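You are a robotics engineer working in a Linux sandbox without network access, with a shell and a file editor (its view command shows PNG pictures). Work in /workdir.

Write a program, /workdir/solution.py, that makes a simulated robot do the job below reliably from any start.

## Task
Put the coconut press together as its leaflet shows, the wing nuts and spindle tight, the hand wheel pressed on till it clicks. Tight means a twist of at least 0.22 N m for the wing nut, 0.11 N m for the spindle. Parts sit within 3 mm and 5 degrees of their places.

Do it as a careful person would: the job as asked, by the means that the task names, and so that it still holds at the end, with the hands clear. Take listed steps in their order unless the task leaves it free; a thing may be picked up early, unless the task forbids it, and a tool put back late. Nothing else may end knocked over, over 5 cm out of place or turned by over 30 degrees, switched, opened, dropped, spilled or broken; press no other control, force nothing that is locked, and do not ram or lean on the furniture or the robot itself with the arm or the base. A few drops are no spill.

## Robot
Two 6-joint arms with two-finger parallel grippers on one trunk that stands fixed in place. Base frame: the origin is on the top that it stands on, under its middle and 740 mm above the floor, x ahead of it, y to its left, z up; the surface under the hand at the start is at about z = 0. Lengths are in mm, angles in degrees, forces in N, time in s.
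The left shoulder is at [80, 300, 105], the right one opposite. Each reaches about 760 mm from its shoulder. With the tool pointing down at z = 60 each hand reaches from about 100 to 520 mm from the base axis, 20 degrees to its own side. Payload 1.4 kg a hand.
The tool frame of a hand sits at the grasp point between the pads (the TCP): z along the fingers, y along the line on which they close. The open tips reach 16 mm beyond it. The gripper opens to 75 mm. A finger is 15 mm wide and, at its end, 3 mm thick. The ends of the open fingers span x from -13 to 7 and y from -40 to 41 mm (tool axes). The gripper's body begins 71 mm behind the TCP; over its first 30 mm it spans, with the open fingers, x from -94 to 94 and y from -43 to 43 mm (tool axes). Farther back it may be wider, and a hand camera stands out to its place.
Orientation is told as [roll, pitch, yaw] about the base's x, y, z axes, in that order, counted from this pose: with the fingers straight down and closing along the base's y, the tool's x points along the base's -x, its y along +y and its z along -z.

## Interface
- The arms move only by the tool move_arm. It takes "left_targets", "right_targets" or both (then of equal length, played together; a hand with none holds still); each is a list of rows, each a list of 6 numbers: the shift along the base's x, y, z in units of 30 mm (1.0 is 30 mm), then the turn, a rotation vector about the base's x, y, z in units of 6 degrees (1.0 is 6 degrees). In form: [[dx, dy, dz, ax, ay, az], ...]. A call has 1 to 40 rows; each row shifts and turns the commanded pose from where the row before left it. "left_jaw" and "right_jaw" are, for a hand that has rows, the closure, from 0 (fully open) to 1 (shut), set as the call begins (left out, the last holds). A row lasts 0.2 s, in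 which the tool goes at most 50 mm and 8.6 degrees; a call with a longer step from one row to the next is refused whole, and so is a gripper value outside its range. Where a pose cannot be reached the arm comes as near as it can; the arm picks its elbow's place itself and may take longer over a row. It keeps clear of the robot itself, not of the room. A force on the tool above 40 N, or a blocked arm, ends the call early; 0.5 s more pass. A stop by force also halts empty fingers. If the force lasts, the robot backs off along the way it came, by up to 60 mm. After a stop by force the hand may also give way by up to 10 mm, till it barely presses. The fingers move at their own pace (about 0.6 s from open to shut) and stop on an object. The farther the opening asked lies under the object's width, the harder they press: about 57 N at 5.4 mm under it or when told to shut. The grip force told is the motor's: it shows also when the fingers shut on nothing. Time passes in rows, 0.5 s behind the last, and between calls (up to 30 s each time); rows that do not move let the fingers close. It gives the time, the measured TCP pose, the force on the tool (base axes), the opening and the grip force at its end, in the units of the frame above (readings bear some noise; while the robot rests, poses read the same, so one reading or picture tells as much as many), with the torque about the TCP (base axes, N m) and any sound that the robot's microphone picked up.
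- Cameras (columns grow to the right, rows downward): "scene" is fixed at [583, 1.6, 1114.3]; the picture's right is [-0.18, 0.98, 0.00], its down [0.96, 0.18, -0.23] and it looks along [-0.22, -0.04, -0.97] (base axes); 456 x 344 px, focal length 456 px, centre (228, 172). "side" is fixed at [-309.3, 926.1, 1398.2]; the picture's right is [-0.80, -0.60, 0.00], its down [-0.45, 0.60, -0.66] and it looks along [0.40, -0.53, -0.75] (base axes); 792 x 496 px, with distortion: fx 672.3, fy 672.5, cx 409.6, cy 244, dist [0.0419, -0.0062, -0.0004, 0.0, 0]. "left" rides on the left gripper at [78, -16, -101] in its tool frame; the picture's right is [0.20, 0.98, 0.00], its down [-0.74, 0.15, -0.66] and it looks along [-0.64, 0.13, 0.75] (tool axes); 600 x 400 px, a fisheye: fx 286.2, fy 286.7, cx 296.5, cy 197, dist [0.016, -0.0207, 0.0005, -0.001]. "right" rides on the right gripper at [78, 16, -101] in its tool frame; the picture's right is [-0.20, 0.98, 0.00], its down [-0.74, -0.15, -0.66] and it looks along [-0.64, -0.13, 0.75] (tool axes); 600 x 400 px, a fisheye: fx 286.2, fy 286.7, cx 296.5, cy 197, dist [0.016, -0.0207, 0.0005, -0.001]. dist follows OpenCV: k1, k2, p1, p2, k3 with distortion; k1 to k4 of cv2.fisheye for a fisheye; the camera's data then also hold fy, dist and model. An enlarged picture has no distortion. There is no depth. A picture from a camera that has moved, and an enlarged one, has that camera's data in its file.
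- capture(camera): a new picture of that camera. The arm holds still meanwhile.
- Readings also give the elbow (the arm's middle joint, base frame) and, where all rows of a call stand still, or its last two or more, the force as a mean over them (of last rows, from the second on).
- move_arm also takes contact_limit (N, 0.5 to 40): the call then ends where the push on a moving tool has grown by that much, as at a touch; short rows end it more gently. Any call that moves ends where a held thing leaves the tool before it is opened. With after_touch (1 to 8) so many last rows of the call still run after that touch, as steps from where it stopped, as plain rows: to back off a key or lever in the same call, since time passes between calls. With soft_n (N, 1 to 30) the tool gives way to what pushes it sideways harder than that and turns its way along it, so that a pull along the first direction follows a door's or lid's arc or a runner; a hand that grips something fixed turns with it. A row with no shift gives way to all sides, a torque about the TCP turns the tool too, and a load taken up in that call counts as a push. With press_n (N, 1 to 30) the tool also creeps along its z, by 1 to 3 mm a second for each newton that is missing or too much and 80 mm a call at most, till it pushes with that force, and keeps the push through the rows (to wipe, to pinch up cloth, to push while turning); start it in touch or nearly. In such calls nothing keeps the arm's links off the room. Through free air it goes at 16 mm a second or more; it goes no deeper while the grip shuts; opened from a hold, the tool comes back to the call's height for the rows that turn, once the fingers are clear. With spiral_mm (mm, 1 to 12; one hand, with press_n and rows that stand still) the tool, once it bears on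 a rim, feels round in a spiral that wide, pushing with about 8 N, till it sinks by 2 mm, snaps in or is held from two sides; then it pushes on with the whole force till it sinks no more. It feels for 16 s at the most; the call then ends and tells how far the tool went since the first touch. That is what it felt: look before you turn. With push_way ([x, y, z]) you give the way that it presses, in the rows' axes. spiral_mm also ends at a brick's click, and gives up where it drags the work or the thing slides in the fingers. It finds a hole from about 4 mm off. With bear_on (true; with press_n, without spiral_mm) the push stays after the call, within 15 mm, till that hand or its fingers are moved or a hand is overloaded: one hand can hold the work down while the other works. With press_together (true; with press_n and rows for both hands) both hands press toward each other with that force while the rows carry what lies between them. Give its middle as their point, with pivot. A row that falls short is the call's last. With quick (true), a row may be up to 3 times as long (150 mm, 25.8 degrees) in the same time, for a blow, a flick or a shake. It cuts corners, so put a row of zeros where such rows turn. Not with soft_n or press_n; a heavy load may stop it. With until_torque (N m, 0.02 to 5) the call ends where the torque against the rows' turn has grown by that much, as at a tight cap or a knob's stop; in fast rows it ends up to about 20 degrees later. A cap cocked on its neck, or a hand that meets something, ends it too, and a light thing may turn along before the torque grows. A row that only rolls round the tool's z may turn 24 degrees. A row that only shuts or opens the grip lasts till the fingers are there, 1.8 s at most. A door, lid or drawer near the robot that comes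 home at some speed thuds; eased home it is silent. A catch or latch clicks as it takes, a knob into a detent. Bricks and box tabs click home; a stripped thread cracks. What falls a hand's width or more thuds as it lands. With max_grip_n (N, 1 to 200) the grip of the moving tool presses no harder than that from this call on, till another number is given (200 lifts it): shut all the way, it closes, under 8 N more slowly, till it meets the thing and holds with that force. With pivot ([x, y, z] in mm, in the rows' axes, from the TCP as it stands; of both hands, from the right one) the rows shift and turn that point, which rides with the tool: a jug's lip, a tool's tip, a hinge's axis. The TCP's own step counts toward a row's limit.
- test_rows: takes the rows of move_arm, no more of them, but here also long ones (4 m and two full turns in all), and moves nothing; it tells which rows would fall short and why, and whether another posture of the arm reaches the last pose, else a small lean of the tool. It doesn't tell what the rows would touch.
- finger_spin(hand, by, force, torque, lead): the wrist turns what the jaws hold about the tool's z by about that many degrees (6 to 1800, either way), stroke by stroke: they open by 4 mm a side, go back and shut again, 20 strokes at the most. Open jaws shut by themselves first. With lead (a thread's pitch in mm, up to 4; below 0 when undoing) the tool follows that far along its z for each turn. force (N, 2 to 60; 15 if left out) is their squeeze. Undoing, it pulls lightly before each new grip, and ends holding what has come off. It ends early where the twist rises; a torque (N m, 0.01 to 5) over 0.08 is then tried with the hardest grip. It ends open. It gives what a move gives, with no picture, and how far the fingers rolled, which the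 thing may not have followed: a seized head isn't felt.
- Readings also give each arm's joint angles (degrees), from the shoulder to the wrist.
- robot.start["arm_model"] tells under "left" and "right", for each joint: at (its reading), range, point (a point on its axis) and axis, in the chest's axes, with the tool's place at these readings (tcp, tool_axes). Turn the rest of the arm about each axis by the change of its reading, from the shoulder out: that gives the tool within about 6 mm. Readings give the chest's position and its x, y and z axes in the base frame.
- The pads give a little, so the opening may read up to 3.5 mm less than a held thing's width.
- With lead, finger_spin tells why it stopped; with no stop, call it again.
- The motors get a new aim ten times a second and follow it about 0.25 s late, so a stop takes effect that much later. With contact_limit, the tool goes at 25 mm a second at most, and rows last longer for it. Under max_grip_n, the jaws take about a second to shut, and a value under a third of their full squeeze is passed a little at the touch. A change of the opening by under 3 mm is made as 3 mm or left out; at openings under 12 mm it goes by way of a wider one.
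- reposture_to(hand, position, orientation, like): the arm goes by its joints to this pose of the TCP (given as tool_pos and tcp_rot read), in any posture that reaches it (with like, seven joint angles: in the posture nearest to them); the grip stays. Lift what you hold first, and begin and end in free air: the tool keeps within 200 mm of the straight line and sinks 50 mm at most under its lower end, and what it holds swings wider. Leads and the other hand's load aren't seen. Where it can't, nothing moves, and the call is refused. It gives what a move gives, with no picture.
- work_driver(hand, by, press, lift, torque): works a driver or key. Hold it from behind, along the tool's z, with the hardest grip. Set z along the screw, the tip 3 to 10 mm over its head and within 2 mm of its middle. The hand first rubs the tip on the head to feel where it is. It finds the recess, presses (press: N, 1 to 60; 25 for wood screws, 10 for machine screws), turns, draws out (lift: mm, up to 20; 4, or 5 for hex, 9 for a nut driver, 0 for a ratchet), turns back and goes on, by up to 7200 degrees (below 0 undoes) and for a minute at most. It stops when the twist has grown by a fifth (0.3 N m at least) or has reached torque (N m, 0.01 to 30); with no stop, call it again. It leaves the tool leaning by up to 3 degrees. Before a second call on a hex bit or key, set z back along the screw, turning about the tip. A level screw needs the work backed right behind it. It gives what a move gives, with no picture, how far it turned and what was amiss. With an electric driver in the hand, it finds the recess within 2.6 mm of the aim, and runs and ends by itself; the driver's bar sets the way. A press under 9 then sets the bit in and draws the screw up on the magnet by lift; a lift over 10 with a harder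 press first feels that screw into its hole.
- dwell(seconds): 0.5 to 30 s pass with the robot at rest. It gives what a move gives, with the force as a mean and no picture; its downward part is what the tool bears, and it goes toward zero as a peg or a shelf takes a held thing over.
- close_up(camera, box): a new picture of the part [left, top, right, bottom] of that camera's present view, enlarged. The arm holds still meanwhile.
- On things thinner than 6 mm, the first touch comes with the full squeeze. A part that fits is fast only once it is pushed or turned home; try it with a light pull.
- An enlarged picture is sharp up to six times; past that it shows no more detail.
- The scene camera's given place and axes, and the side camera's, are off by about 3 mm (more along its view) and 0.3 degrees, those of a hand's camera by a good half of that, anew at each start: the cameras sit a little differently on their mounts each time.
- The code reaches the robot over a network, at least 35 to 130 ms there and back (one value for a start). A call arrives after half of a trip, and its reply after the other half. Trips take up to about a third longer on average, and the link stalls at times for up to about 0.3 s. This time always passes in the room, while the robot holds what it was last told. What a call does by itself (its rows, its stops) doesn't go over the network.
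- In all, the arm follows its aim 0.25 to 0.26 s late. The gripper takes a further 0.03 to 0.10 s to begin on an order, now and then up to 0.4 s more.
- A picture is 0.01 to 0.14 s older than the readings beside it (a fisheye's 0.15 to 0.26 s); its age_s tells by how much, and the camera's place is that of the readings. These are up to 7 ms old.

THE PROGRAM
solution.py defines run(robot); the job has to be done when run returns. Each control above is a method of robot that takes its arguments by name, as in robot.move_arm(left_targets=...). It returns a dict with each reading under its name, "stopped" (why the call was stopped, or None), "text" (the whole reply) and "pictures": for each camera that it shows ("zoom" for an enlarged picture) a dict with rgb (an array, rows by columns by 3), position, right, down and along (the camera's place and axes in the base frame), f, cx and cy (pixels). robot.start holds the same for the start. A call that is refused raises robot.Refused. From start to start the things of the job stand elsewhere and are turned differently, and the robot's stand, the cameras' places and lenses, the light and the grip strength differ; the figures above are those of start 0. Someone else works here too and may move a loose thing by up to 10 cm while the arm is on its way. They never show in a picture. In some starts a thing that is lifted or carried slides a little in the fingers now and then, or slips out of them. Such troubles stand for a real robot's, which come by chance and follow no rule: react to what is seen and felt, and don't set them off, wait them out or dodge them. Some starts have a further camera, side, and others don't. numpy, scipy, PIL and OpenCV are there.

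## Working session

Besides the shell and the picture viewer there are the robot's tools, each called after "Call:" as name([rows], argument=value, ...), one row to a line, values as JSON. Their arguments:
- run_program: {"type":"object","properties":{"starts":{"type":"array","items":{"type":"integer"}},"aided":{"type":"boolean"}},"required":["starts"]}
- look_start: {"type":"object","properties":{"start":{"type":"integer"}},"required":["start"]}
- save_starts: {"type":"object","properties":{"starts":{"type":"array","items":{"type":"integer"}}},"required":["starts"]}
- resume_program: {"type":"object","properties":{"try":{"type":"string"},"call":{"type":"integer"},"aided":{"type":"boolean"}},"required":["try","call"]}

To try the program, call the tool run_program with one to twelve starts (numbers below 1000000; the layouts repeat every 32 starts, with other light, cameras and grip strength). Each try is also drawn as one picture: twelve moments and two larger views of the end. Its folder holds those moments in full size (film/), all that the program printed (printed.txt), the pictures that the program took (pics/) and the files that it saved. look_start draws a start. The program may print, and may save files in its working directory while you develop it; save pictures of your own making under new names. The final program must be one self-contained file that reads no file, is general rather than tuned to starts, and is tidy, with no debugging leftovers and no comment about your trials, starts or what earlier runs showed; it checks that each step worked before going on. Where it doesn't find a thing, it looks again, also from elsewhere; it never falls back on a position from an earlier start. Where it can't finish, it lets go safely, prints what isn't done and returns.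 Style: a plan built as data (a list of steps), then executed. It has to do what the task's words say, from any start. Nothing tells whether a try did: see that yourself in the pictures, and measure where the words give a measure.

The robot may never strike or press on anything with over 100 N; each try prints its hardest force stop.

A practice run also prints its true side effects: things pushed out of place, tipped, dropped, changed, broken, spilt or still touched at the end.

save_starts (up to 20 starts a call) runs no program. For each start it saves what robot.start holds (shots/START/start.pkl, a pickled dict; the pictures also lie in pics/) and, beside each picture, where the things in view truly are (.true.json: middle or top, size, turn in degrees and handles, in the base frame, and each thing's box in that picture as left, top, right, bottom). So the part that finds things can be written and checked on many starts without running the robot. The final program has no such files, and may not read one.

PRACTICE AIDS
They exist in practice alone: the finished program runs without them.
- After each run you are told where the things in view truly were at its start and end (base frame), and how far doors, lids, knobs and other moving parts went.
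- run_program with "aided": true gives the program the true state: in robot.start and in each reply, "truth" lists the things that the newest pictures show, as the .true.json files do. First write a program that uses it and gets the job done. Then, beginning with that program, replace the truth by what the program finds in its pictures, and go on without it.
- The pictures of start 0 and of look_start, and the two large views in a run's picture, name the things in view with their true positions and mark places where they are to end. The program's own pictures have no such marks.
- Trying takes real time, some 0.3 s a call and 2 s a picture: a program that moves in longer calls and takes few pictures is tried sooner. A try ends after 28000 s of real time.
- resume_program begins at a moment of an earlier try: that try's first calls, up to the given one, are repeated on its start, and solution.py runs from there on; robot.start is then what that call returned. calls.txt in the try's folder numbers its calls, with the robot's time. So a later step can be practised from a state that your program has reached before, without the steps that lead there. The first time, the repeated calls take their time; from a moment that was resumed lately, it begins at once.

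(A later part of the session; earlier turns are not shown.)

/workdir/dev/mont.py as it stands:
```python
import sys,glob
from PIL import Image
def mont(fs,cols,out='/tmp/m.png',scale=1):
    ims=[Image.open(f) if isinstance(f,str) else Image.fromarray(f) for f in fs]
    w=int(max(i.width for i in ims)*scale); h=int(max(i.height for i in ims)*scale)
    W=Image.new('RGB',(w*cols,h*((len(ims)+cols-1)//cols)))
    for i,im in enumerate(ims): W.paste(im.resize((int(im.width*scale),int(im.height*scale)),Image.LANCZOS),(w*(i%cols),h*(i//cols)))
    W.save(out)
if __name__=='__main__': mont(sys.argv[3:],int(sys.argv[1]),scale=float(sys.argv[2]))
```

```bash
cd /workdir && grep -h "look .* cylinder" runs/035_start160/trace.txt runs/035_start165/trace.txt | cut -c1-120 | head -30; cat dev/ov.sh
```

```text
68 44 look side cylinder 0.92 509 [-0.71 0.21 0.28 0.01 0.05 -0.07] 11.59 ov0058
96 100 look left cylinder 0.82 408 [-1.60 -0.15 0.44 -0.06 -0.04 0.10] 66.72 ov0110
119 137 look right cylinder 0.82 401 [-1.12 -0.03 0.67 -0.06 -0.16 -0.08] 26.28 ov0141
323 334 look left cylinder 0.92 472 [-0.05 0.30 -0.47 0.04 0.00 -0.00] 2.81 ov0362
326 337 look left cylinder 0.94 462 [0.05 -0.03 -0.40 -0.14 0.03 0.11] 5.31 ov0363
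328 340 look left cylinder 0.94 466 [-0.08 -0.04 -0.29 -0.10 0.10 0.12] 3.18 ov0364
354 396 look left cylinder 0.85 458 [-0.71 1.44 -0.64 -0.60 0.82 -0.54] 19.73 ov0373
357 399 look left cylinder 0.98 464 [0.69 0.37 -0.25 -0.17 -0.38 0.21] 8.37 ov0374
359 400 look left cylinder 0.94 482 [0.06 0.32 0.14 0.02 -0.34 0.06] 1.26 ov0375
362 405 look left cylinder 0.98 470 [-0.41 -0.01 -2.20 0.06 -0.61 -0.34] 6.51 ov0376
365 410 look left cylinder 0.93 471 [0.01 -0.01 -0.27 0.08 -0.18 0.00] 1.18 ov0382
367 410 look scene cylinder 0.86 324 [-0.30 0.15 -0.21 -0.06 -0.15 0.02] 1.89 ov0385
370 413 look left cylinder 0.92 471 [-0.02 0.02 -0.09 -0.04 0.11 -0.04] 0.22 ov0386
372 413 look scene cylinder 0.90 343 [0.64 -0.23 -0.04 0.01 -0.16 0.37] 7.09 ov0389
375 415 look left cylinder 0.94 471 [-0.02 0.04 -0.07 -0.17 0.16 -0.09] 1.03 ov0390
377 415 look scene cylinder 0.92 346 [-0.16 0.12 0.02 -0.01 -0.18 -0.01] 2.38 ov0393
380 418 look left cylinder 0.93 471 [-0.01 0.03 -0.03 -0.09 0.05 -0.04] 0.30 ov0394
382 422 look left cylinder 0.86 402 [-0.00 0.03 -0.01 -0.00 -0.15 -0.00] 0.26 ov0395
384 422 look scene cylinder 0.90 381 [-0.04 -0.15 -0.12 0.15 -0.01 0.26] 3.79 ov0399
391 430 look left cylinder 0.88 393 [-0.03 0.04 0.04 -0.05 -0.04 -0.04] 0.51 ov0400
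393 430 look scene cylinder 0.91 378 [-0.05 0.10 0.00 0.09 -0.12 0.02] 2.38 ov0403
396 432 look left cylinder 0.80 381 [-0.03 -0.04 -0.06 0.03 -0.09 -0.02] 0.45 ov0404
398 434 look left cylinder 0.79 371 [-0.04 -0.04 -0.07 -0.02 -0.04 -0.04] 0.46 ov0405
400 434 look scene cylinder 0.91 381 [0.11 0.01 0.00 0.10 -0.27 -0.45] 3.76 ov0409
403 436 look left cylinder 0.83 367 [-0.02 0.02 0.01 -0.05 -0.02 -0.05] 0.31 ov0410
405 436 look scene cylinder 0.92 389 [0.05 -0.21 -0.08 0.04 -0.13 -0.38] 3.06 ov0414
409 441 look left cylinder 0.93 392 [-0.01 -0.31 -0.35 0.79 -2.61 0.48] 1.49 ov0416
410 441 look scene cylinder 0.93 447 [0.35 -0.12 -0.05 0.08 0.10 -0.48] 6.08 ov0418
427 467 look right cylinder 0.92 381 [0.02 0.55 0.33 0.34 1.58 -0.68] 11.19 ov0435
428 467 look scene cylinder 0.87 163 [0.06 0.03 0.01 0.02 -0.03 -0.01] 3.90 ov0436
#!/bin/bash
# ov.sh run cols scale n1 n2 ...
d=$1; c=$2; s=$3; shift 3; rm -f /tmp/m.png; python3 /workdir/dev/mont.py $c $s $(for n in "$@"; do printf "/workdir/runs/$d/ov%04d.jpg " $n; done)
```

```bash
cd /workdir && dev/ov.sh 035_start160 3 0.8 58 110 141 362 373 385
```

```text
(no output)
```

View /tmp/m.png

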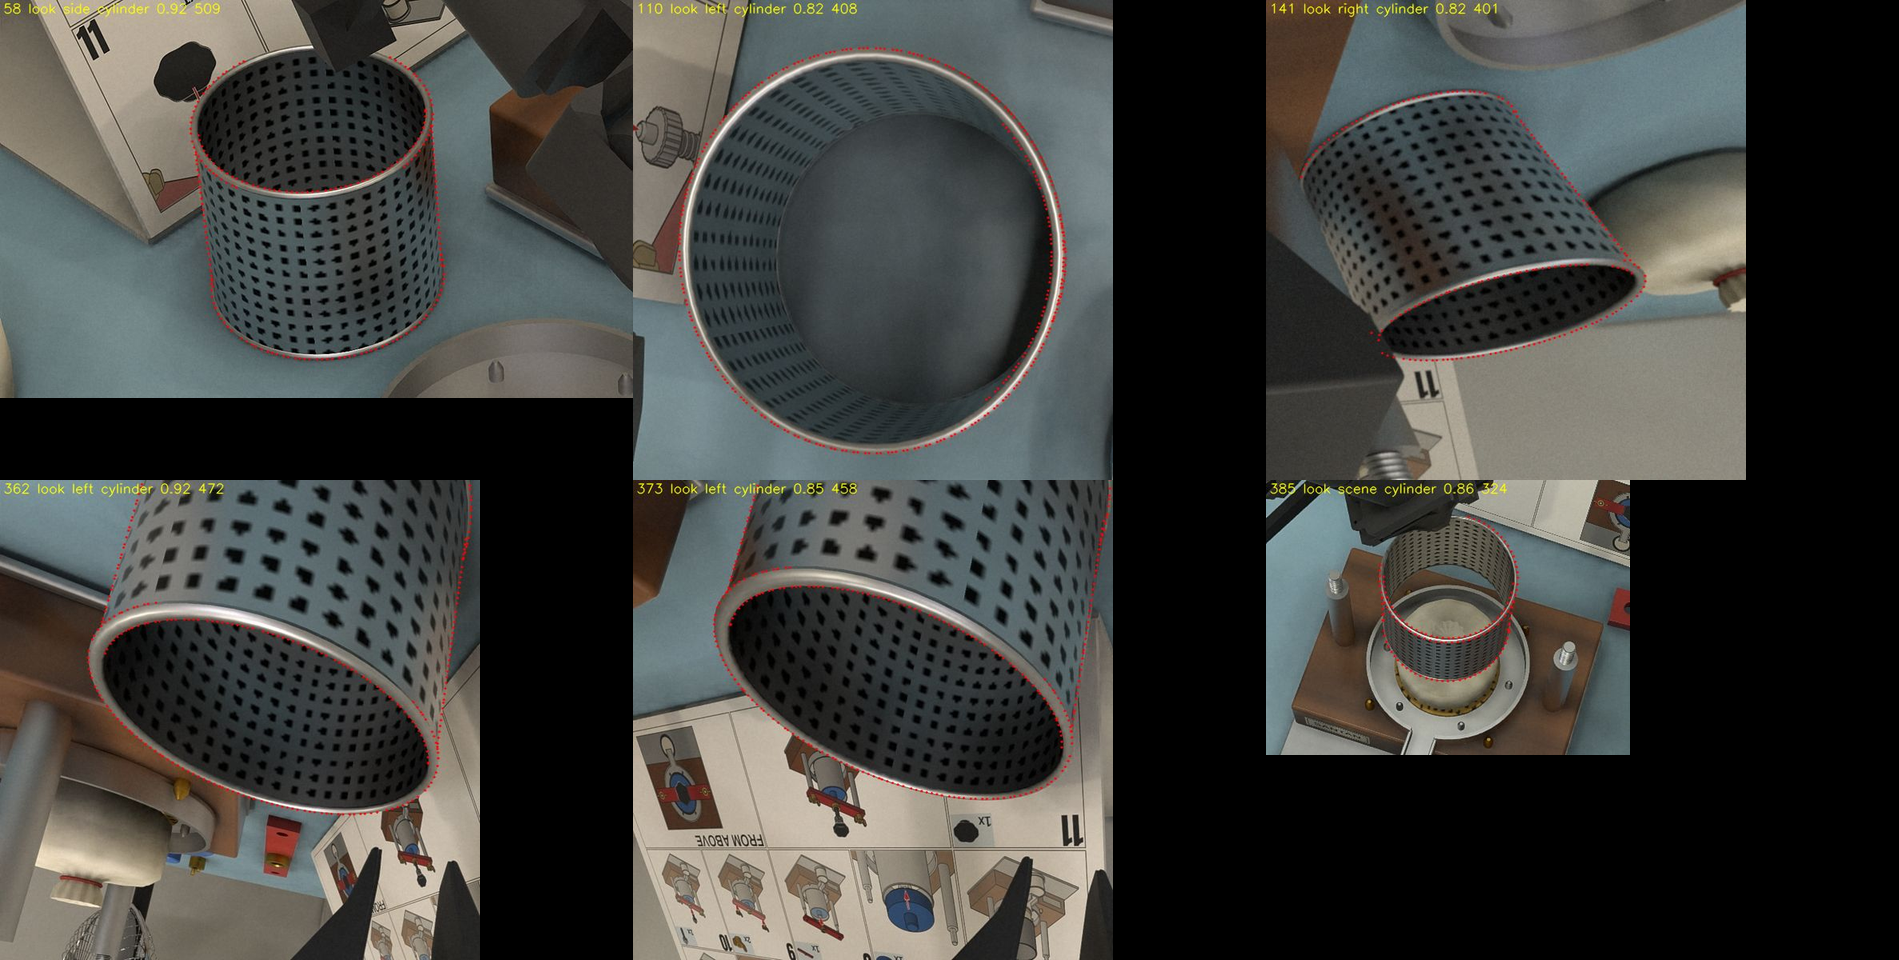

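Call:
run_program(starts=[172,173,174,175,176,177,178,179,180,181,182,183])

```text
start 172: the program ran to its end; ended at 1549 s after 1003 calls; force stops 0; side effects: none; picture: runs/036_start172/film.png
truly, at the start (base frame, mm): press stand middle [238.0, 5.0, 91.0], turned -3.0 degrees; drip pan middle [269.0, 226.0, 10.0], turned -102.0 degrees; sieve disc middle [230.0, 384.0, 11.0], turned -109.0 degrees; pulp bag middle [505.0, 365.0, 33.0], turned -60.0 degrees; press cylinder middle [437.0, 177.0, 44.0], turned -81.0 degrees; piston middle [169.0, -189.0, 23.0], turned -147.0 degrees; crossbar middle [545.0, -327.0, 11.0], turned 44.0 degrees; enamel beaker middle [376.0, -223.0, 19.0], turned 37.0 degrees; wing nut middle [375.0, -309.0, 12.0], turned 103.0 degrees; wing nut middle [284.0, -222.0, 12.0], turned -120.0 degrees; spindle middle [394.0, -411.0, 12.0], turned 131.0 degrees; hand wheel middle [185.0, -314.0, 13.0], turned 179.0 degrees; spindle block middle [260.0, -310.0, 14.0], turned 90.0 degrees; locking peg middle [460.0, 525.0, 46.0], turned 90.0 degrees; cross divider middle [290.0, 516.0, 35.0], turned 0.0 degrees; locking peg middle [460.0, 575.0, 46.0], turned 90.0 degrees
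truly, at the end (base frame, mm): press stand middle [238.0, 5.0, 91.0], turned -3.0 degrees; drip pan middle [238.0, 15.0, 62.0], turned -4.0 degrees; sieve disc middle [239.0, 30.0, 67.0], turned -157.0 degrees; pulp bag middle [240.0, 30.0, 94.0], turned -111.0 degrees; press cylinder middle [240.0, 32.0, 100.0], turned -76.0 degrees; piston middle [239.0, 32.0, 130.0], turned 162.0 degrees; crossbar middle [240.0, 32.0, 167.0], turned -3.0 degrees; enamel beaker middle [233.0, -71.0, 27.0], turned 113.0 degrees; wing nut middle [149.0, 37.0, 180.0], turned -93.0 degrees; wing nut middle [329.0, 27.0, 180.0], turned -124.0 degrees; spindle middle [240.0, 32.0, 193.0], turned -104.0 degrees; hand wheel middle [240.0, 32.0, 233.0], turned -117.0 degrees; cross divider middle [290.0, 516.0, 35.0], turned 0.0 degrees; end wall middle [290.0, 558.0, 35.0], turned 0.0 degrees; cross divider middle [290.0, 600.0, 35.0], turned 0.0 degrees; cross divider middle [290.0, 642.0, 35.0], turned 0.0 degrees
wheel: the arm was stopped: stopped in row 34 (right hand): the arm was blocked (arm near the robot's body); the commanded pose is now the measured one
{'capture': (66, 76), 'close_up': (444, 496), 'move_arm': (481, 1990), 'test_rows': (12, 3)} real 2695 cpu 104 sim 1548.9

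start 173: the program ran to its end; ended at 1521 s after 1000 calls; force stops 0; side effects: none; picture: runs/036_start173/film.png
truly, at the start (base frame, mm): press stand middle [207.0, -100.0, 91.0], turned -14.0 degrees; drip pan middle [156.0, 129.0, 10.0], turned -82.0 degrees; sieve disc middle [302.0, 300.0, 11.0], turned -70.0 degrees; pulp bag middle [539.0, 224.0, 33.0], turned -34.0 degrees; press cylinder middle [339.0, 113.0, 44.0], turned -98.0 degrees; piston middle [200.0, -305.0, 23.0], turned -90.0 degrees; crossbar middle [398.0, -195.0, 11.0], turned -97.0 degrees; enamel beaker middle [318.0, -319.0, 19.0], turned -35.0 degrees; wing nut middle [70.0, -466.0, 12.0], turned -7.0 degrees; wing nut middle [357.0, -518.0, 12.0], turned 71.0 degrees; spindle middle [314.0, -411.0, 12.0], turned -103.0 degrees; hand wheel middle [468.0, -365.0, 13.0], turned -70.0 degrees; locking peg middle [410.0, 425.0, 46.0], turned 90.0 degrees; locking peg middle [410.0, 475.0, 46.0], turned 90.0 degrees; cross divider middle [240.0, 416.0, 35.0], turned 0.0 degrees; peg holder middle [410.0, 500.0, 24.0], turned -90.0 degrees
truly, at the end (base frame, mm): press stand middle [207.0, -100.0, 91.0], turned -14.0 degrees; drip pan middle [210.0, -91.0, 62.0], turned -14.0 degrees; sieve disc middle [214.0, -75.0, 67.0], turned 171.0 degrees; pulp bag middle [214.0, -75.0, 94.0], turned -120.0 degrees; press cylinder middle [214.0, -75.0, 100.0], turned -77.0 degrees; piston middle [213.0, -75.0, 130.0], turned 64.0 degrees; crossbar middle [212.0, -75.0, 167.0], turned -14.0 degrees; enamel beaker middle [188.0, -174.0, 27.0], turned 55.0 degrees; wing nut middle [300.0, -97.0, 180.0], turned 43.0 degrees; wing nut middle [126.0, -53.0, 180.0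], turned -104.0 degrees; spindle middle [212.0, -75.0, 193.0], turned -104.0 degrees; hand wheel middle [212.0, -75.0, 233.0], turned -49.0 degrees; locking peg middle [410.0, 525.0, 46.0], turned 90.0 degrees; cross divider middle [240.0, 542.0, 35.0], turned 0.0 degrees; locking peg middle [410.0, 475.0, 46.0], turned 90.0 degrees; locking peg middle [410.0, 575.0, 46.0], turned 90.0 degrees
cylinder: the arm was stopped: stopped in row 7 (left hand): the held thing left the tool; the commanded pose is now the measured one
{'capture': (81, 94), 'close_up': (421, 437), 'move_arm': (486, 2053), 'test_rows': (12, 2)} real 2744 cpu 126 sim 1521.0

start 174: the program ran to its end; ended at 1690 s after 1028 calls; force stops 0; side effects: none; picture: runs/036_start174/film.png
truly, at the start (base frame, mm): press stand middle [338.0, 52.0, 91.0], turned -93.0 degrees; drip pan middle [226.0, 288.0, 10.0], turned 95.0 degrees; sieve disc middle [168.0, 456.0, 11.0], turned 62.0 degrees; pulp bag middle [476.0, 451.0, 33.0], turned -124.0 degrees; press cylinder middle [393.0, 302.0, 44.0], turned -102.0 degrees; piston middle [118.0, -102.0, 23.0], turned -112.0 degrees; crossbar middle [592.0, -250.0, 11.0], turned -107.0 degrees; enamel beaker middle [383.0, -133.0, 19.0], turned -89.0 degrees; wing nut middle [337.0, -227.0, 12.0], turned -141.0 degrees; wing nut middle [472.0, -236.0, 12.0], turned 11.0 degrees; spindle middle [129.0, 78.0, 12.0], turned 89.0 degrees; hand wheel middle [146.0, -360.0, 13.0], turned 103.0 degrees; spindle block middle [260.0, -260.0, 14.0], turned 90.0 degrees; press leaflet middle [597.0, 92.0, 133.0], turned -90.0 degrees; locking peg middle [460.0, 575.0, 46.0], turned 90.0 degrees; cross divider middle [290.0, 566.0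, 35.0], turned 0.0 degrees
truly, at the end (base frame, mm): press stand middle [338.0, 52.0, 91.0], turned -93.0 degrees; drip pan middle [348.0, 52.0, 62.0], turned -93.0 degrees; sieve disc middle [364.0, 52.0, 67.0], turned -16.0 degrees; pulp bag middle [363.0, 52.0, 94.0], turned -173.0 degrees; press cylinder middle [364.0, 50.0, 100.0], turned -113.0 degrees; piston middle [364.0, 51.0, 130.0], turned 35.0 degrees; crossbar middle [364.0, 51.0, 167.0], turned -93.0 degrees; enamel beaker middle [262.0, 57.0, 27.0], turned -77.0 degrees; wing nut middle [359.0, -39.0, 180.0], turned -170.0 degrees; wing nut middle [369.0, 140.0, 180.0], turned -17.0 degrees; spindle middle [364.0, 51.0, 193.0], turned -172.0 degrees; hand wheel middle [364.0, 51.0, 233.0], turned 117.0 degrees; cross divider middle [290.0, 566.0, 35.0], turned 0.0 degrees; end wall middle [290.0, 608.0, 35.0], turned 0.0 degrees; cross divider middle [290.0, 650.0, 35.0], turned 0.0 degrees; locking peg middle [460.0, 575.0, 46.0], turned 90.0 degrees
truly, parts that move: floor fan vanes turns from 0 (shut) to 180 (open) degrees: 0 at the start, 0 to 0 on the way, 0 at the end
wheel: the right arm fell short
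{'capture': (83, 106), 'close_up': (426, 485), 'move_arm': (504, 2118), 'test_rows': (15, 3)} real 2878 cpu 132 sim 1690.4

start 175: the program ran to its end; ended at 1662 s after 1094 calls; force stops 0; side effects: none; picture: runs/036_start175/film.png
truly, at the start (base frame, mm): press stand middle [314.0, -16.0, 91.0], turned -92.0 degrees; drip pan middle [236.0, 212.0, 10.0], turned 177.0 degrees; sieve disc middle [177.0, 388.0, 11.0], turned -15.0 degrees; pulp bag middle [446.0, 410.0, 33.0], turned -69.0 degrees; press cylinder middle [400.0, 276.0, 44.0], turned 163.0 degrees; piston middle [358.0, -375.0, 23.0], turned -89.0 degrees; crossbar middle [480.0, -280.0, 11.0], turned -90.0 degrees; enamel beaker middle [419.0, -188.0, 19.0], turned -177.0 degrees; wing nut middle [536.0, -246.0, 12.0], turned -166.0 degrees; wing nut middle [49.0, -123.0, 12.0], turned 31.0 degrees; spindle middle [359.0, -290.0, 12.0], turned -129.0 degrees; hand wheel middle [221.0, -394.0, 13.0], turned 2.0 degrees; spindle block middle [260.0, -310.0, 14.0], turned 90.0 degrees; locking peg middle [460.0, 525.0, 46.0], turned 90.0 degrees; cross divider middle [290.0, 516.0, 35.0], turned 0.0 degrees; locking peg middle [460.0, 575.0, 46.0], turned 90.0 degrees
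truly, at the end (base frame, mm): press stand middle [314.0, -16.0, 91.0], turned -92.0 degrees; drip pan middle [324.0, -17.0, 62.0], turned -92.0 degrees; sieve disc middle [341.0, -17.0, 67.0], turned -167.0 degrees; pulp bag middle [340.0, -16.0, 94.0], turned -133.0 degrees; press cylinder middle [340.0, -16.0, 100.0], turned -180.0 degrees; piston middle [340.0, -16.0, 130.0], turned -74.0 degrees; crossbar middle [341.0, -16.0, 167.0], turned -92.0 degrees; enamel beaker middle [237.0, -14.0, 27.0], turned -14.0 degrees; wing nut middle [343.0, 73.0, 180.0], turned -118.0 degrees; wing nut middle [338.0, -107.0, 180.0], turned 28.0 degrees; spindle middle [341.0, -16.0, 194.0], turned -76.0 degrees; hand wheel middle [341.0, -16.0, 233.0], turned 122.0 degrees; cross divider middle [290.0, 516.0, 35.0], turned 0.0 degrees; end wall middle [290.0, 558.0, 35.0], turned 0.0 degrees; cross divider middle [290.0, 600.0, 35.0], turned 0.0 degrees; locking peg middle [460.0, 525.0, 46.0], turned 90.0 degrees
spindle: the spindle is not in the hand as it was
{'capture': (72, 85), 'close_up': (434, 461), 'move_arm': (576, 2364), 'test_rows': (12, 3)} real 3053 cpu 112 sim 1661.6

start 176: the program ran to its end; ended at 1644 s after 1083 calls; force stops 0; side effects: none; picture: runs/036_start176/film.png
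truly, at the start (base frame, mm): press stand middle [355.0, 57.0, 91.0], turned 97.0 degrees; drip pan middle [312.0, 298.0, 10.0], turned -90.0 degrees; sieve disc middle [292.0, 444.0, 11.0], turned -11.0 degrees; pulp bag middle [459.0, 431.0, 33.0], turned -171.0 degrees; press cylinder middle [479.0, 305.0, 44.0], turned -77.0 degrees; piston middle [151.0, -119.0, 23.0], turned 37.0 degrees; crossbar middle [589.0, -258.0, 11.0], turned 172.0 degrees; enamel beaker middle [303.0, -204.0, 19.0], turned 0.0 degrees; wing nut middle [170.0, -262.0, 12.0], turned -51.0 degrees; wing nut middle [471.0, -117.0, 12.0], turned 93.0 degrees; spindle middle [394.0, -265.0, 12.0], turned 64.0 degrees; hand wheel middle [200.0, -334.0, 13.0], turned 6.0 degrees; spindle block middle [355.0, -292.0, 14.0], turned 80.0 degrees; cross divider middle [340.0, 566.0, 35.0], turned 0.0 degrees; locking peg middle [510.0, 575.0, 46.0], turned 90.0 degrees; press leaflet middle [644.0, 75.0, 133.0], turned -90.0 degrees
truly, at the end (base frame, mm): press stand middle [355.0, 57.0, 91.0], turned 97.0 degrees; drip pan middle [344.0, 55.0, 62.0], turned 97.0 degrees; sieve disc middle [329.0, 53.0, 67.0], turned 40.0 degrees; pulp bag middle [330.0, 54.0, 94.0], turned 121.0 degrees; press cylinder middle [329.0, 53.0, 100.0], turned -44.0 degrees; piston middle [328.0, 53.0, 130.0], turned 111.0 degrees; crossbar middle [330.0, 53.0, 167.0], turned -83.0 degrees; enamel beaker middle [432.0, 66.0, 27.0], turned 22.0 degrees; wing nut middle [318.0, 143.0, 180.0], turned 157.0 degrees; wing nut middle [340.0, -36.0, 180.0], turned 53.0 degrees; spindle middle [330.0, 53.0, 193.0], turned -143.0 degrees; hand wheel middle [330.0, 53.0, 233.0], turned 133.0 degrees; cross divider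 middle [340.0, 566.0, 35.0], turned 0.0 degrees; spindle block middle [355.0, -292.0, 14.0], turned 80.0 degrees; end wall middle [340.0, 608.0, 35.0], turned 0.0 degrees; cross divider middle [340.0, 650.0, 35.0], turned 0.0 degrees
truly, parts that move: floor fan vanes turns from 0 (shut) to 180 (open) degrees: 0 at the start, 0 to 0 on the way, 0 at the end
pan: the hand cannot get to the pan this way
{'capture': (75, 83), 'close_up': (454, 448), 'move_arm': (540, 2271), 'test_rows': (14, 3)} real 2955 cpu 118 sim 1644.0

start 177: the program ran to its end; ended at 1765 s after 1133 calls; force stops 0; side effects: none; picture: runs/036_start177/film.png
truly, at the start (base frame, mm): press stand middle [384.0, 40.0, 91.0], turned -84.0 degrees; drip pan middle [239.0, 282.0, 10.0], turned 96.0 degrees; sieve disc middle [287.0, 465.0, 11.0], turned -87.0 degrees; pulp bag middle [478.0, 280.0, 33.0], turned 75.0 degrees; press cylinder middle [502.0, 412.0, 44.0], turned -129.0 degrees; piston middle [150.0, -60.0, 23.0], turned -72.0 degrees; crossbar middle [613.0, -224.0, 11.0], turned 26.0 degrees; enamel beaker middle [413.0, -149.0, 19.0], turned -41.0 degrees; wing nut middle [303.0, -335.0, 12.0], turned 5.0 degrees; wing nut middle [448.0, -269.0, 12.0], turned 104.0 degrees; spindle middle [177.0, -195.0, 12.0], turned 140.0 degrees; hand wheel middle [262.0, -169.0, 13.0], turned 53.0 degrees; spindle block middle [310.0, -260.0, 14.0], turned 90.0 degrees; cross divider middle [340.0, 566.0, 35.0], turned 0.0 degrees; locking peg middle [510.0, 575.0, 46.0], turned 90.0 degrees; press leaflet middle [644.0, 75.0, 133.0], turned -90.0 degrees
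truly, at the end (base frame, mm): press stand middle [384.0, 40.0, 91.0], turned -84.0 degrees; drip pan middle [395.0, 41.0, 62.0], turned -84.0 degrees; press cylinder middle [411.0, 43.0, 100.0], turned -160.0 degrees; piston middle [410.0, 43.0, 130.0], turned 41.0 degrees; crossbar middle [410.0, 43.0, 167.0], turned 96.0 degrees; enamel beaker middle [307.0, 33.0, 27.0], turned -48.0 degrees; wing nut middle [420.0, -47.0, 180.0], turned 9.0 degrees; wing nut middle [401.0, 132.0, 180.0], turned -39.0 degrees; spindle middle [410.0, 43.0, 193.0], turned -114.0 degrees; hand wheel middle [410.0, 43.0, 233.0], turned 53.0 degrees; cross divider middle [340.0, 566.0, 35.0], turned 0.0 degrees; end wall middle [340.0, 608.0, 35.0], turned 0.0 degrees; cross divider middle [340.0, 650.0, 35.0], turned 0.0 degrees; spindle block middle [310.0, -260.0, 14.0], turned 90.0 degrees; cross divider middle [340.0, 692.0, 35.0], turned 0.0 degrees; short slat holder middle [340.0, 650.0, 19.0], turned -90.0 degrees
truly, parts that move: floor fan vanes turns from 0 (shut) to 180 (open) degrees: 0 at the start, 0 to 0 on the way, 0 at the end
second nut: the arm was stopped: stopped in row 5 (left hand): the held thing left the tool; the commanded pose is now the measured one
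{'capture': (82, 92), 'close_up': (479, 479), 'move_arm': (556, 2256), 'test_rows': (16, 4)} real 3031 cpu 165 sim 1765.1

start 178: the program ran to its end; ended at 1681 s after 1118 calls; force stops 0; side effects: none; picture: runs/036_start178/film.png
truly, at the start (base frame, mm): press stand middle [324.0, 98.0, 91.0], turned -91.0 degrees; drip pan middle [267.0, 306.0, 10.0], turned -84.0 degrees; sieve disc middle [161.0, 477.0, 11.0], turned -160.0 degrees; pulp bag middle [437.0, 499.0, 33.0], turned -104.0 degrees; press cylinder middle [445.0, 320.0, 44.0], turned -90.0 degrees; piston middle [211.0, -84.0, 23.0], turned -91.0 degrees; crossbar middle [386.0, -178.0, 11.0], turned -81.0 degrees; enamel beaker middle [54.0, -137.0, 19.0], turned 149.0 degrees; wing nut middle [490.0, -223.0, 12.0], turned -159.0 degrees; wing nut middle [363.0, -325.0, 12.0], turned 92.0 degrees; spindle middle [96.0, 73.0, 12.0], turned -170.0 degrees; hand wheel middle [242.0, -311.0, 13.0], turned -71.0 degrees; spindle block middle [260.0, -210.0, 14.0], turned 90.0 degrees; press leaflet middle [594.0, 125.0, 133.0], turned -90.0 degrees; locking peg middle [460.0, 625.0, 46.0], turned 90.0 degrees; cross divider middle [290.0, 616.0, 35.0], turned 0.0 degrees
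truly, at the end (base frame, mm): press stand middle [324.0, 98.0, 91.0], turned -91.0 degrees; drip pan middle [335.0, 99.0, 62.0], turned -91.0 degrees; sieve disc middle [351.0, 98.0, 67.0], turned 125.0 degrees; pulp bag middle [351.0, 98.0, 94.0], turned -168.0 degrees; press cylinder middle [351.0, 98.0, 100.0], turned -75.0 degrees; piston middle [350.0, 98.0, 130.0], turned -18.0 degrees; crossbar middle [351.0, 98.0, 167.0], turned -91.0 degrees; enamel beaker middle [248.0, 99.0, 27.0], turned 13.0 degrees; wing nut middle [350.0, 8.0, 180.0], turned -135.0 degrees; wing nut middle [351.0, 188.0, 180.0], turned -14.0 degrees; spindle middle [351.0, 98.0, 193.0], turned -151.0 degrees; hand wheel middle [351.0, 98.0, 233.0], turned 103.0 degrees; cross divider middle [290.0, 616.0, 35.0], turned 0.0 degrees; end wall middle [290.0, 658.0, 35.0], turned 0.0 degrees; floor fan vanes middle [218.0, -632.0, 250.0], turned to 0.0 degrees (shut 0.0, open 180.0); locking peg middle [460.0, 625.0, 46.0], turned 90.0 degrees
truly, parts that move: floor fan vanes turns from 0 (shut) to 180 (open) degrees: 0 at the start, 0 to 0 on the way, 0 at the end
beaker: the hand cannot get to the beaker this way
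wheel: the wheel does not go in
{'capture': (100, 118), 'close_up': (493, 493), 'move_arm': (511, 2140), 'test_rows': (14, 3)} real 2926 cpu 139 sim 1681.4

start 179: the program ran to its end; ended at 1505 s after 970 calls; force stops 0; side effects: none; picture: runs/036_start179/film.png
truly, at the start (base frame, mm): press stand middle [366.0, 57.0, 91.0], turned -92.0 degrees; drip pan middle [268.0, 262.0, 10.0], turned -89.0 degrees; sieve disc middle [231.0, 419.0, 11.0], turned 146.0 degrees; pulp bag middle [421.0, 421.0, 33.0], turned 84.0 degrees; press cylinder middle [448.0, 266.0, 44.0], turned -107.0 degrees; piston middle [311.0, -135.0, 23.0], turned -102.0 degrees; crossbar middle [514.0, -273.0, 11.0], turned 87.0 degrees; enamel beaker middle [155.0, -326.0, 19.0], turned 101.0 degrees; wing nut middle [397.0, -144.0, 12.0], turned -87.0 degrees; wing nut middle [440.0, -332.0, 12.0], turned -88.0 degrees; spindle middle [188.0, -248.0, 12.0], turned -122.0 degrees; hand wheel middle [151.0, -161.0, 13.0], turned 151.0 degrees; spindle block middle [310.0, -260.0, 14.0], turned 90.0 degrees; cross divider middle [340.0, 566.0, 35.0], turned 0.0 degrees; locking peg middle [510.0, 575.0, 46.0], turned 90.0 degrees; press leaflet middle [644.0, 75.0, 133.0], turned -90.0 degrees
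truly, at the end (base frame, mm): press stand middle [366.0, 57.0, 91.0], turned -92.0 degrees; drip pan middle [376.0, 57.0, 62.0], turned -92.0 degrees; sieve disc middle [392.0, 56.0, 67.0], turned 67.0 degrees; pulp bag middle [392.0, 56.0, 94.0], turned 26.0 degrees; press cylinder middle [392.0, 56.0, 100.0], turned -72.0 degrees; piston middle [392.0, 56.0, 130.0], turned -74.0 degrees; crossbar middle [393.0, 56.0, 167.0], turned 88.0 degrees; enamel beaker middle [289.0, 59.0, 27.0], turned -51.0 degrees; wing nut middle [389.0, -34.0, 180.0], turned -152.0 degrees; wing nut middle [395.0, 146.0, 180.0], turned 162.0 degrees; spindle middle [393.0, 56.0, 193.0], turned -122.0 degrees; hand wheel middle [393.0, 56.0, 233.0], turned -129.0 degrees; cross divider middle [340.0, 566.0, 35.0], turned 0.0 degrees; end wall middle [340.0, 608.0, 35.0], turned 0.0 degrees; cross divider middle [340.0, 650.0, 35.0], turned 0.0 degrees; cross divider middle [340.0, 692.0, 35.0], turned 0.0 degrees
truly, parts that move: floor fan vanes turns from 0 (shut) to 180 (open) degrees: 0 at the start, 0 to 0 on the way, 0 at the end
{'capture': (75, 87), 'close_up': (416, 453), 'move_arm': (467, 1974), 'test_rows': (12, 3)} real 2657 cpu 109 sim 1504.7

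start 180: the program ran to its end; ended at 1610 s after 993 calls; force stops 0; side effects: none; picture: runs/036_start180/film.png
truly, at the start (base frame, mm): press stand middle [314.0, -46.0, 91.0], turned 171.0 degrees; drip pan middle [288.0, 176.0, 10.0], turned -100.0 degrees; sieve disc middle [323.0, 334.0, 11.0], turned 173.0 degrees; pulp bag middle [464.0, 320.0, 33.0], turned -52.0 degrees; press cylinder middle [445.0, 170.0, 44.0], turned -90.0 degrees; piston middle [241.0, -257.0, 23.0], turned -87.0 degrees; crossbar middle [537.0, -396.0, 11.0], turned -165.0 degrees; enamel beaker middle [446.0, -269.0, 19.0], turned 104.0 degrees; wing nut middle [373.0, -229.0, 12.0], turned -100.0 degrees; wing nut middle [393.0, -422.0, 12.0], turned 102.0 degrees; spindle middle [343.0, -434.0, 12.0], turned -13.0 degrees; hand wheel middle [148.0, -425.0, 13.0], turned -99.0 degrees; spindle block middle [260.0, -360.0, 14.0], turned 90.0 degrees; locking peg middle [460.0, 475.0, 46.0], turned 90.0 degrees; cross divider middle [290.0, 466.0, 35.0], turned 0.0 degrees; locking peg middle [460.0, 525.0, 46.0], turned 90.0 degrees
truly, at the end (base frame, mm): press stand middle [314.0, -46.0, 91.0], turned 171.0 degrees; drip pan middle [313.0, -57.0, 62.0], turned 171.0 degrees; press cylinder middle [310.0, -72.0, 100.0], turned -86.0 degrees; piston middle [311.0, -72.0, 130.0], turned -141.0 degrees; crossbar middle [310.0, -72.0, 167.0], turned 171.0 degrees; enamel beaker middle [327.0, 29.0, 27.0], turned -175.0 degrees; wing nut middle [221.0, -59.0, 180.0], turned -113.0 degrees; wing nut middle [399.0, -86.0, 180.0], turned -142.0 degrees; spindle middle [310.0, -72.0, 193.0], turned -110.0 degrees; hand wheel middle [310.0, -72.0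, 233.0], turned 72.0 degrees; end wall middle [290.0, 508.0, 35.0], turned 0.0 degrees; cross divider middle [290.0, 550.0, 35.0], turned 0.0 degrees; spindle block middle [260.0, -360.0, 14.0], turned 90.0 degrees; cross divider middle [290.0, 466.0, 35.0], turned 0.0 degrees; cross divider middle [290.0, 592.0, 35.0], turned 0.0 degrees; end wall middle [290.0, 634.0, 35.0], turned 0.0 degrees
crossbar: the arm was stopped: stopped in row 6 (right hand): the held thing left the tool; the commanded pose is now the measured one
{'capture': (89, 109), 'close_up': (416, 443), 'move_arm': (475, 2006), 'test_rows': (13, 3)} real 2727 cpu 132 sim 1609.5

start 181: the program ran to its end; ended at 1452 s after 1018 calls; force stops 0; side effects: none; picture: runs/036_start181/film.png
truly, at the start (base frame, mm): press stand middle [387.0, -174.0, 91.0], turned -178.0 degrees; drip pan middle [310.0, 44.0, 10.0], turned -79.0 degrees; sieve disc middle [108.0, 115.0, 11.0], turned -42.0 degrees; pulp bag middle [477.0, 227.0, 33.0], turned -176.0 degrees; press cylinder middle [483.0, 42.0, 44.0], turned -96.0 degrees; piston middle [194.0, -384.0, 23.0], turned -152.0 degrees; crossbar middle [605.0, -490.0, 11.0], turned -110.0 degrees; enamel beaker middle [406.0, -362.0, 19.0], turned 13.0 degrees; wing nut middle [514.0, -581.0, 12.0], turned -65.0 degrees; wing nut middle [343.0, -512.0, 12.0], turned -168.0 degrees; spindle middle [322.0, -427.0, 12.0], turned 161.0 degrees; hand wheel middle [444.0, -550.0, 13.0], turned -173.0 degrees; cross divider middle [340.0, 366.0, 35.0], turned 0.0 degrees; locking peg middle [510.0, 375.0, 46.0], turned 90.0 degrees; end wall middle [340.0, 408.0, 35.0], turned 0.0 degrees; locking peg middle [510.0, 425.0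, 46.0], turned 90.0 degrees
truly, at the end (base frame, mm): press stand middle [387.0, -173.0, 91.0], turned -178.0 degrees; drip pan middle [388.0, -184.0, 62.0], turned -179.0 degrees; sieve disc middle [388.0, -201.0, 67.0], turned -101.0 degrees; pulp bag middle [388.0, -200.0, 94.0], turned 125.0 degrees; press cylinder middle [388.0, -201.0, 100.0], turned -83.0 degrees; piston middle [388.0, -200.0, 130.0], turned -50.0 degrees; crossbar middle [388.0, -200.0, 167.0], turned 2.0 degrees; enamel beaker middle [384.0, -97.0, 27.0], turned 104.0 degrees; wing nut middle [478.0, -197.0, 180.0], turned 6.0 degrees; wing nut middle [298.0, -203.0, 180.0], turned -164.0 degrees; spindle middle [388.0, -200.0, 193.0], turned -118.0 degrees; hand wheel middle [388.0, -200.0, 233.0], turned -143.0 degrees; end wall middle [340.0, 534.0, 35.0], turned 0.0 degrees; cross divider middle [340.0, 492.0, 35.0], turned 0.0 degrees; cross divider middle [340.0, 450.0, 35.0], turned 0.0 degrees; end wall middle [340.0, 408.0, 35.0], turned 0.0 degrees
truly, parts that move: floor fan vanes turns from 0 (shut) to 180 (open) degrees: 0 at the start, 0 to 0 on the way, 0 at the end
{'capture': (65, 75), 'close_up': (454, 441), 'move_arm': (487, 2029), 'test_rows': (12, 2)} real 2682 cpu 102 sim 1451.5

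start 182: the program ran to its end; ended at 1512 s after 964 calls; force stops 0; side effects: none; picture: runs/036_start182/film.png
truly, at the start (base frame, mm): press stand middle [287.0, -99.0, 91.0], turned -172.0 degrees; drip pan middle [212.0, 140.0, 10.0], turned -99.0 degrees; sieve disc middle [208.0, 312.0, 11.0], turned 75.0 degrees; pulp bag middle [444.0, 305.0, 33.0], turned -29.0 degrees; press cylinder middle [384.0, 136.0, 44.0], turned -82.0 degrees; piston middle [321.0, -406.0, 23.0], turned -160.0 degrees; crossbar middle [435.0, -393.0, 11.0], turned -88.0 degrees; enamel beaker middle [272.0, -279.0, 19.0], turned 29.0 degrees; wing nut middle [187.0, -543.0, 12.0], turned -168.0 degrees; wing nut middle [37.0, -149.0, 12.0], turned 133.0 degrees; spindle middle [458.0, -536.0, 12.0], turned -123.0 degrees; hand wheel middle [177.0, -304.0, 13.0], turned 31.0 degrees; locking peg middle [410.0, 425.0, 46.0], turned 90.0 degrees; locking peg middle [410.0, 475.0, 46.0], turned 90.0 degrees; cross divider middle [240.0, 416.0, 35.0], turned 0.0 degrees; peg holder middle [410.0, 500.0, 24.0], turned -90.0 degrees
truly, at the end (base frame, mm): press stand middle [287.0, -99.0, 91.0], turned -172.0 degrees; drip pan middle [288.0, -110.0, 62.0], turned -172.0 degrees; pulp bag middle [290.0, -127.0, 94.0], turned -126.0 degrees; press cylinder middle [291.0, -125.0, 100.0], turned -57.0 degrees; piston middle [291.0, -126.0, 130.0], turned -137.0 degrees; crossbar middle [291.0, -124.0, 167.0], turned 8.0 degrees; enamel beaker middle [275.0, -23.0, 27.0], turned 127.0 degrees; wing nut middle [380.0, -112.0, 180.0], turned 25.0 degrees; wing nut middle [202.0, -138.0, 180.0], turned -81.0 degrees; spindle middle [291.0, -124.0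, 193.0], turned -143.0 degrees; hand wheel middle [291.0, -124.0, 233.0], turned -131.0 degrees; locking peg middle [410.0, 525.0, 46.0], turned 90.0 degrees; locking peg middle [410.0, 475.0, 46.0], turned 90.0 degrees; locking peg middle [410.0, 575.0, 46.0], turned 90.0 degrees; cross divider middle [240.0, 500.0, 35.0], turned 0.0 degrees; cross divider middle [240.0, 542.0, 35.0], turned 0.0 degrees
truly, parts that move: floor fan vanes turns from 0 (shut) to 180 (open) degrees: 0 at the start, 0 to 0 on the way, 0 at the end
{'capture': (69, 74), 'close_up': (418, 420), 'move_arm': (463, 1983), 'test_rows': (14, 3)} real 2615 cpu 102 sim 1512.5

start 183: the program ran to its end; ended at 1469 s after 972 calls; force stops 0; side effects: none; picture: runs/036_start183/film.png
truly, at the start (base frame, mm): press stand middle [304.0, -65.0, 91.0], turned 0.0 degrees; drip pan middle [264.0, 191.0, 10.0], turned -87.0 degrees; sieve disc middle [226.0, 349.0, 11.0], turned 150.0 degrees; pulp bag middle [453.0, 306.0, 33.0], turned -106.0 degrees; press cylinder middle [457.0, 147.0, 44.0], turned 159.0 degrees; piston middle [266.0, -250.0, 23.0], turned -55.0 degrees; crossbar middle [496.0, -123.0, 11.0], turned -96.0 degrees; enamel beaker middle [475.0, 34.0, 19.0], turned 98.0 degrees; wing nut middle [414.0, -246.0, 12.0], turned -55.0 degrees; wing nut middle [451.0, -414.0, 12.0], turned -95.0 degrees; spindle middle [557.0, -312.0, 12.0], turned -68.0 degrees; hand wheel middle [318.0, -444.0, 13.0], turned -117.0 degrees; spindle block middle [310.0, -360.0, 14.0], turned 90.0 degrees; cross divider middle [340.0, 466.0, 35.0], turned 0.0 degrees; locking peg middle [510.0, 475.0, 46.0], turned 90.0 degrees; end wall middle [340.0, 508.0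, 35.0], turned 0.0 degrees
truly, at the end (base frame, mm): press stand middle [304.0, -65.0, 91.0], turned 0.0 degrees; drip pan middle [304.0, -55.0, 62.0], turned 1.0 degrees; sieve disc middle [304.0, -39.0, 67.0], turned -29.0 degrees; pulp bag middle [303.0, -39.0, 94.0], turned 179.0 degrees; press cylinder middle [303.0, -39.0, 100.0], turned -175.0 degrees; piston middle [303.0, -39.0, 130.0], turned -70.0 degrees; crossbar middle [304.0, -38.0, 167.0], turned -180.0 degrees; enamel beaker middle [304.0, -143.0, 27.0], turned -8.0 degrees; wing nut middle [394.0, -38.0, 180.0], turned -111.0 degrees; wing nut middle [214.0, -39.0, 180.0], turned 59.0 degrees; spindle middle [304.0, -38.0, 193.0], turned -88.0 degrees; hand wheel middle [304.0, -38.0, 233.0], turned -77.0 degrees; cross divider middle [340.0, 550.0, 35.0], turned 0.0 degrees; end wall middle [340.0, 508.0, 35.0], turned 0.0 degrees; cross divider middle [340.0, 466.0, 35.0], turned 0.0 degrees; cross divider middle [340.0, 592.0, 35.0], turned 0.0 degrees
{'capture': (59, 64), 'close_up': (408, 403), 'move_arm': (493, 2042), 'test_rows': (12, 2)} real 2635 cpu 96 sim 1468.6
```

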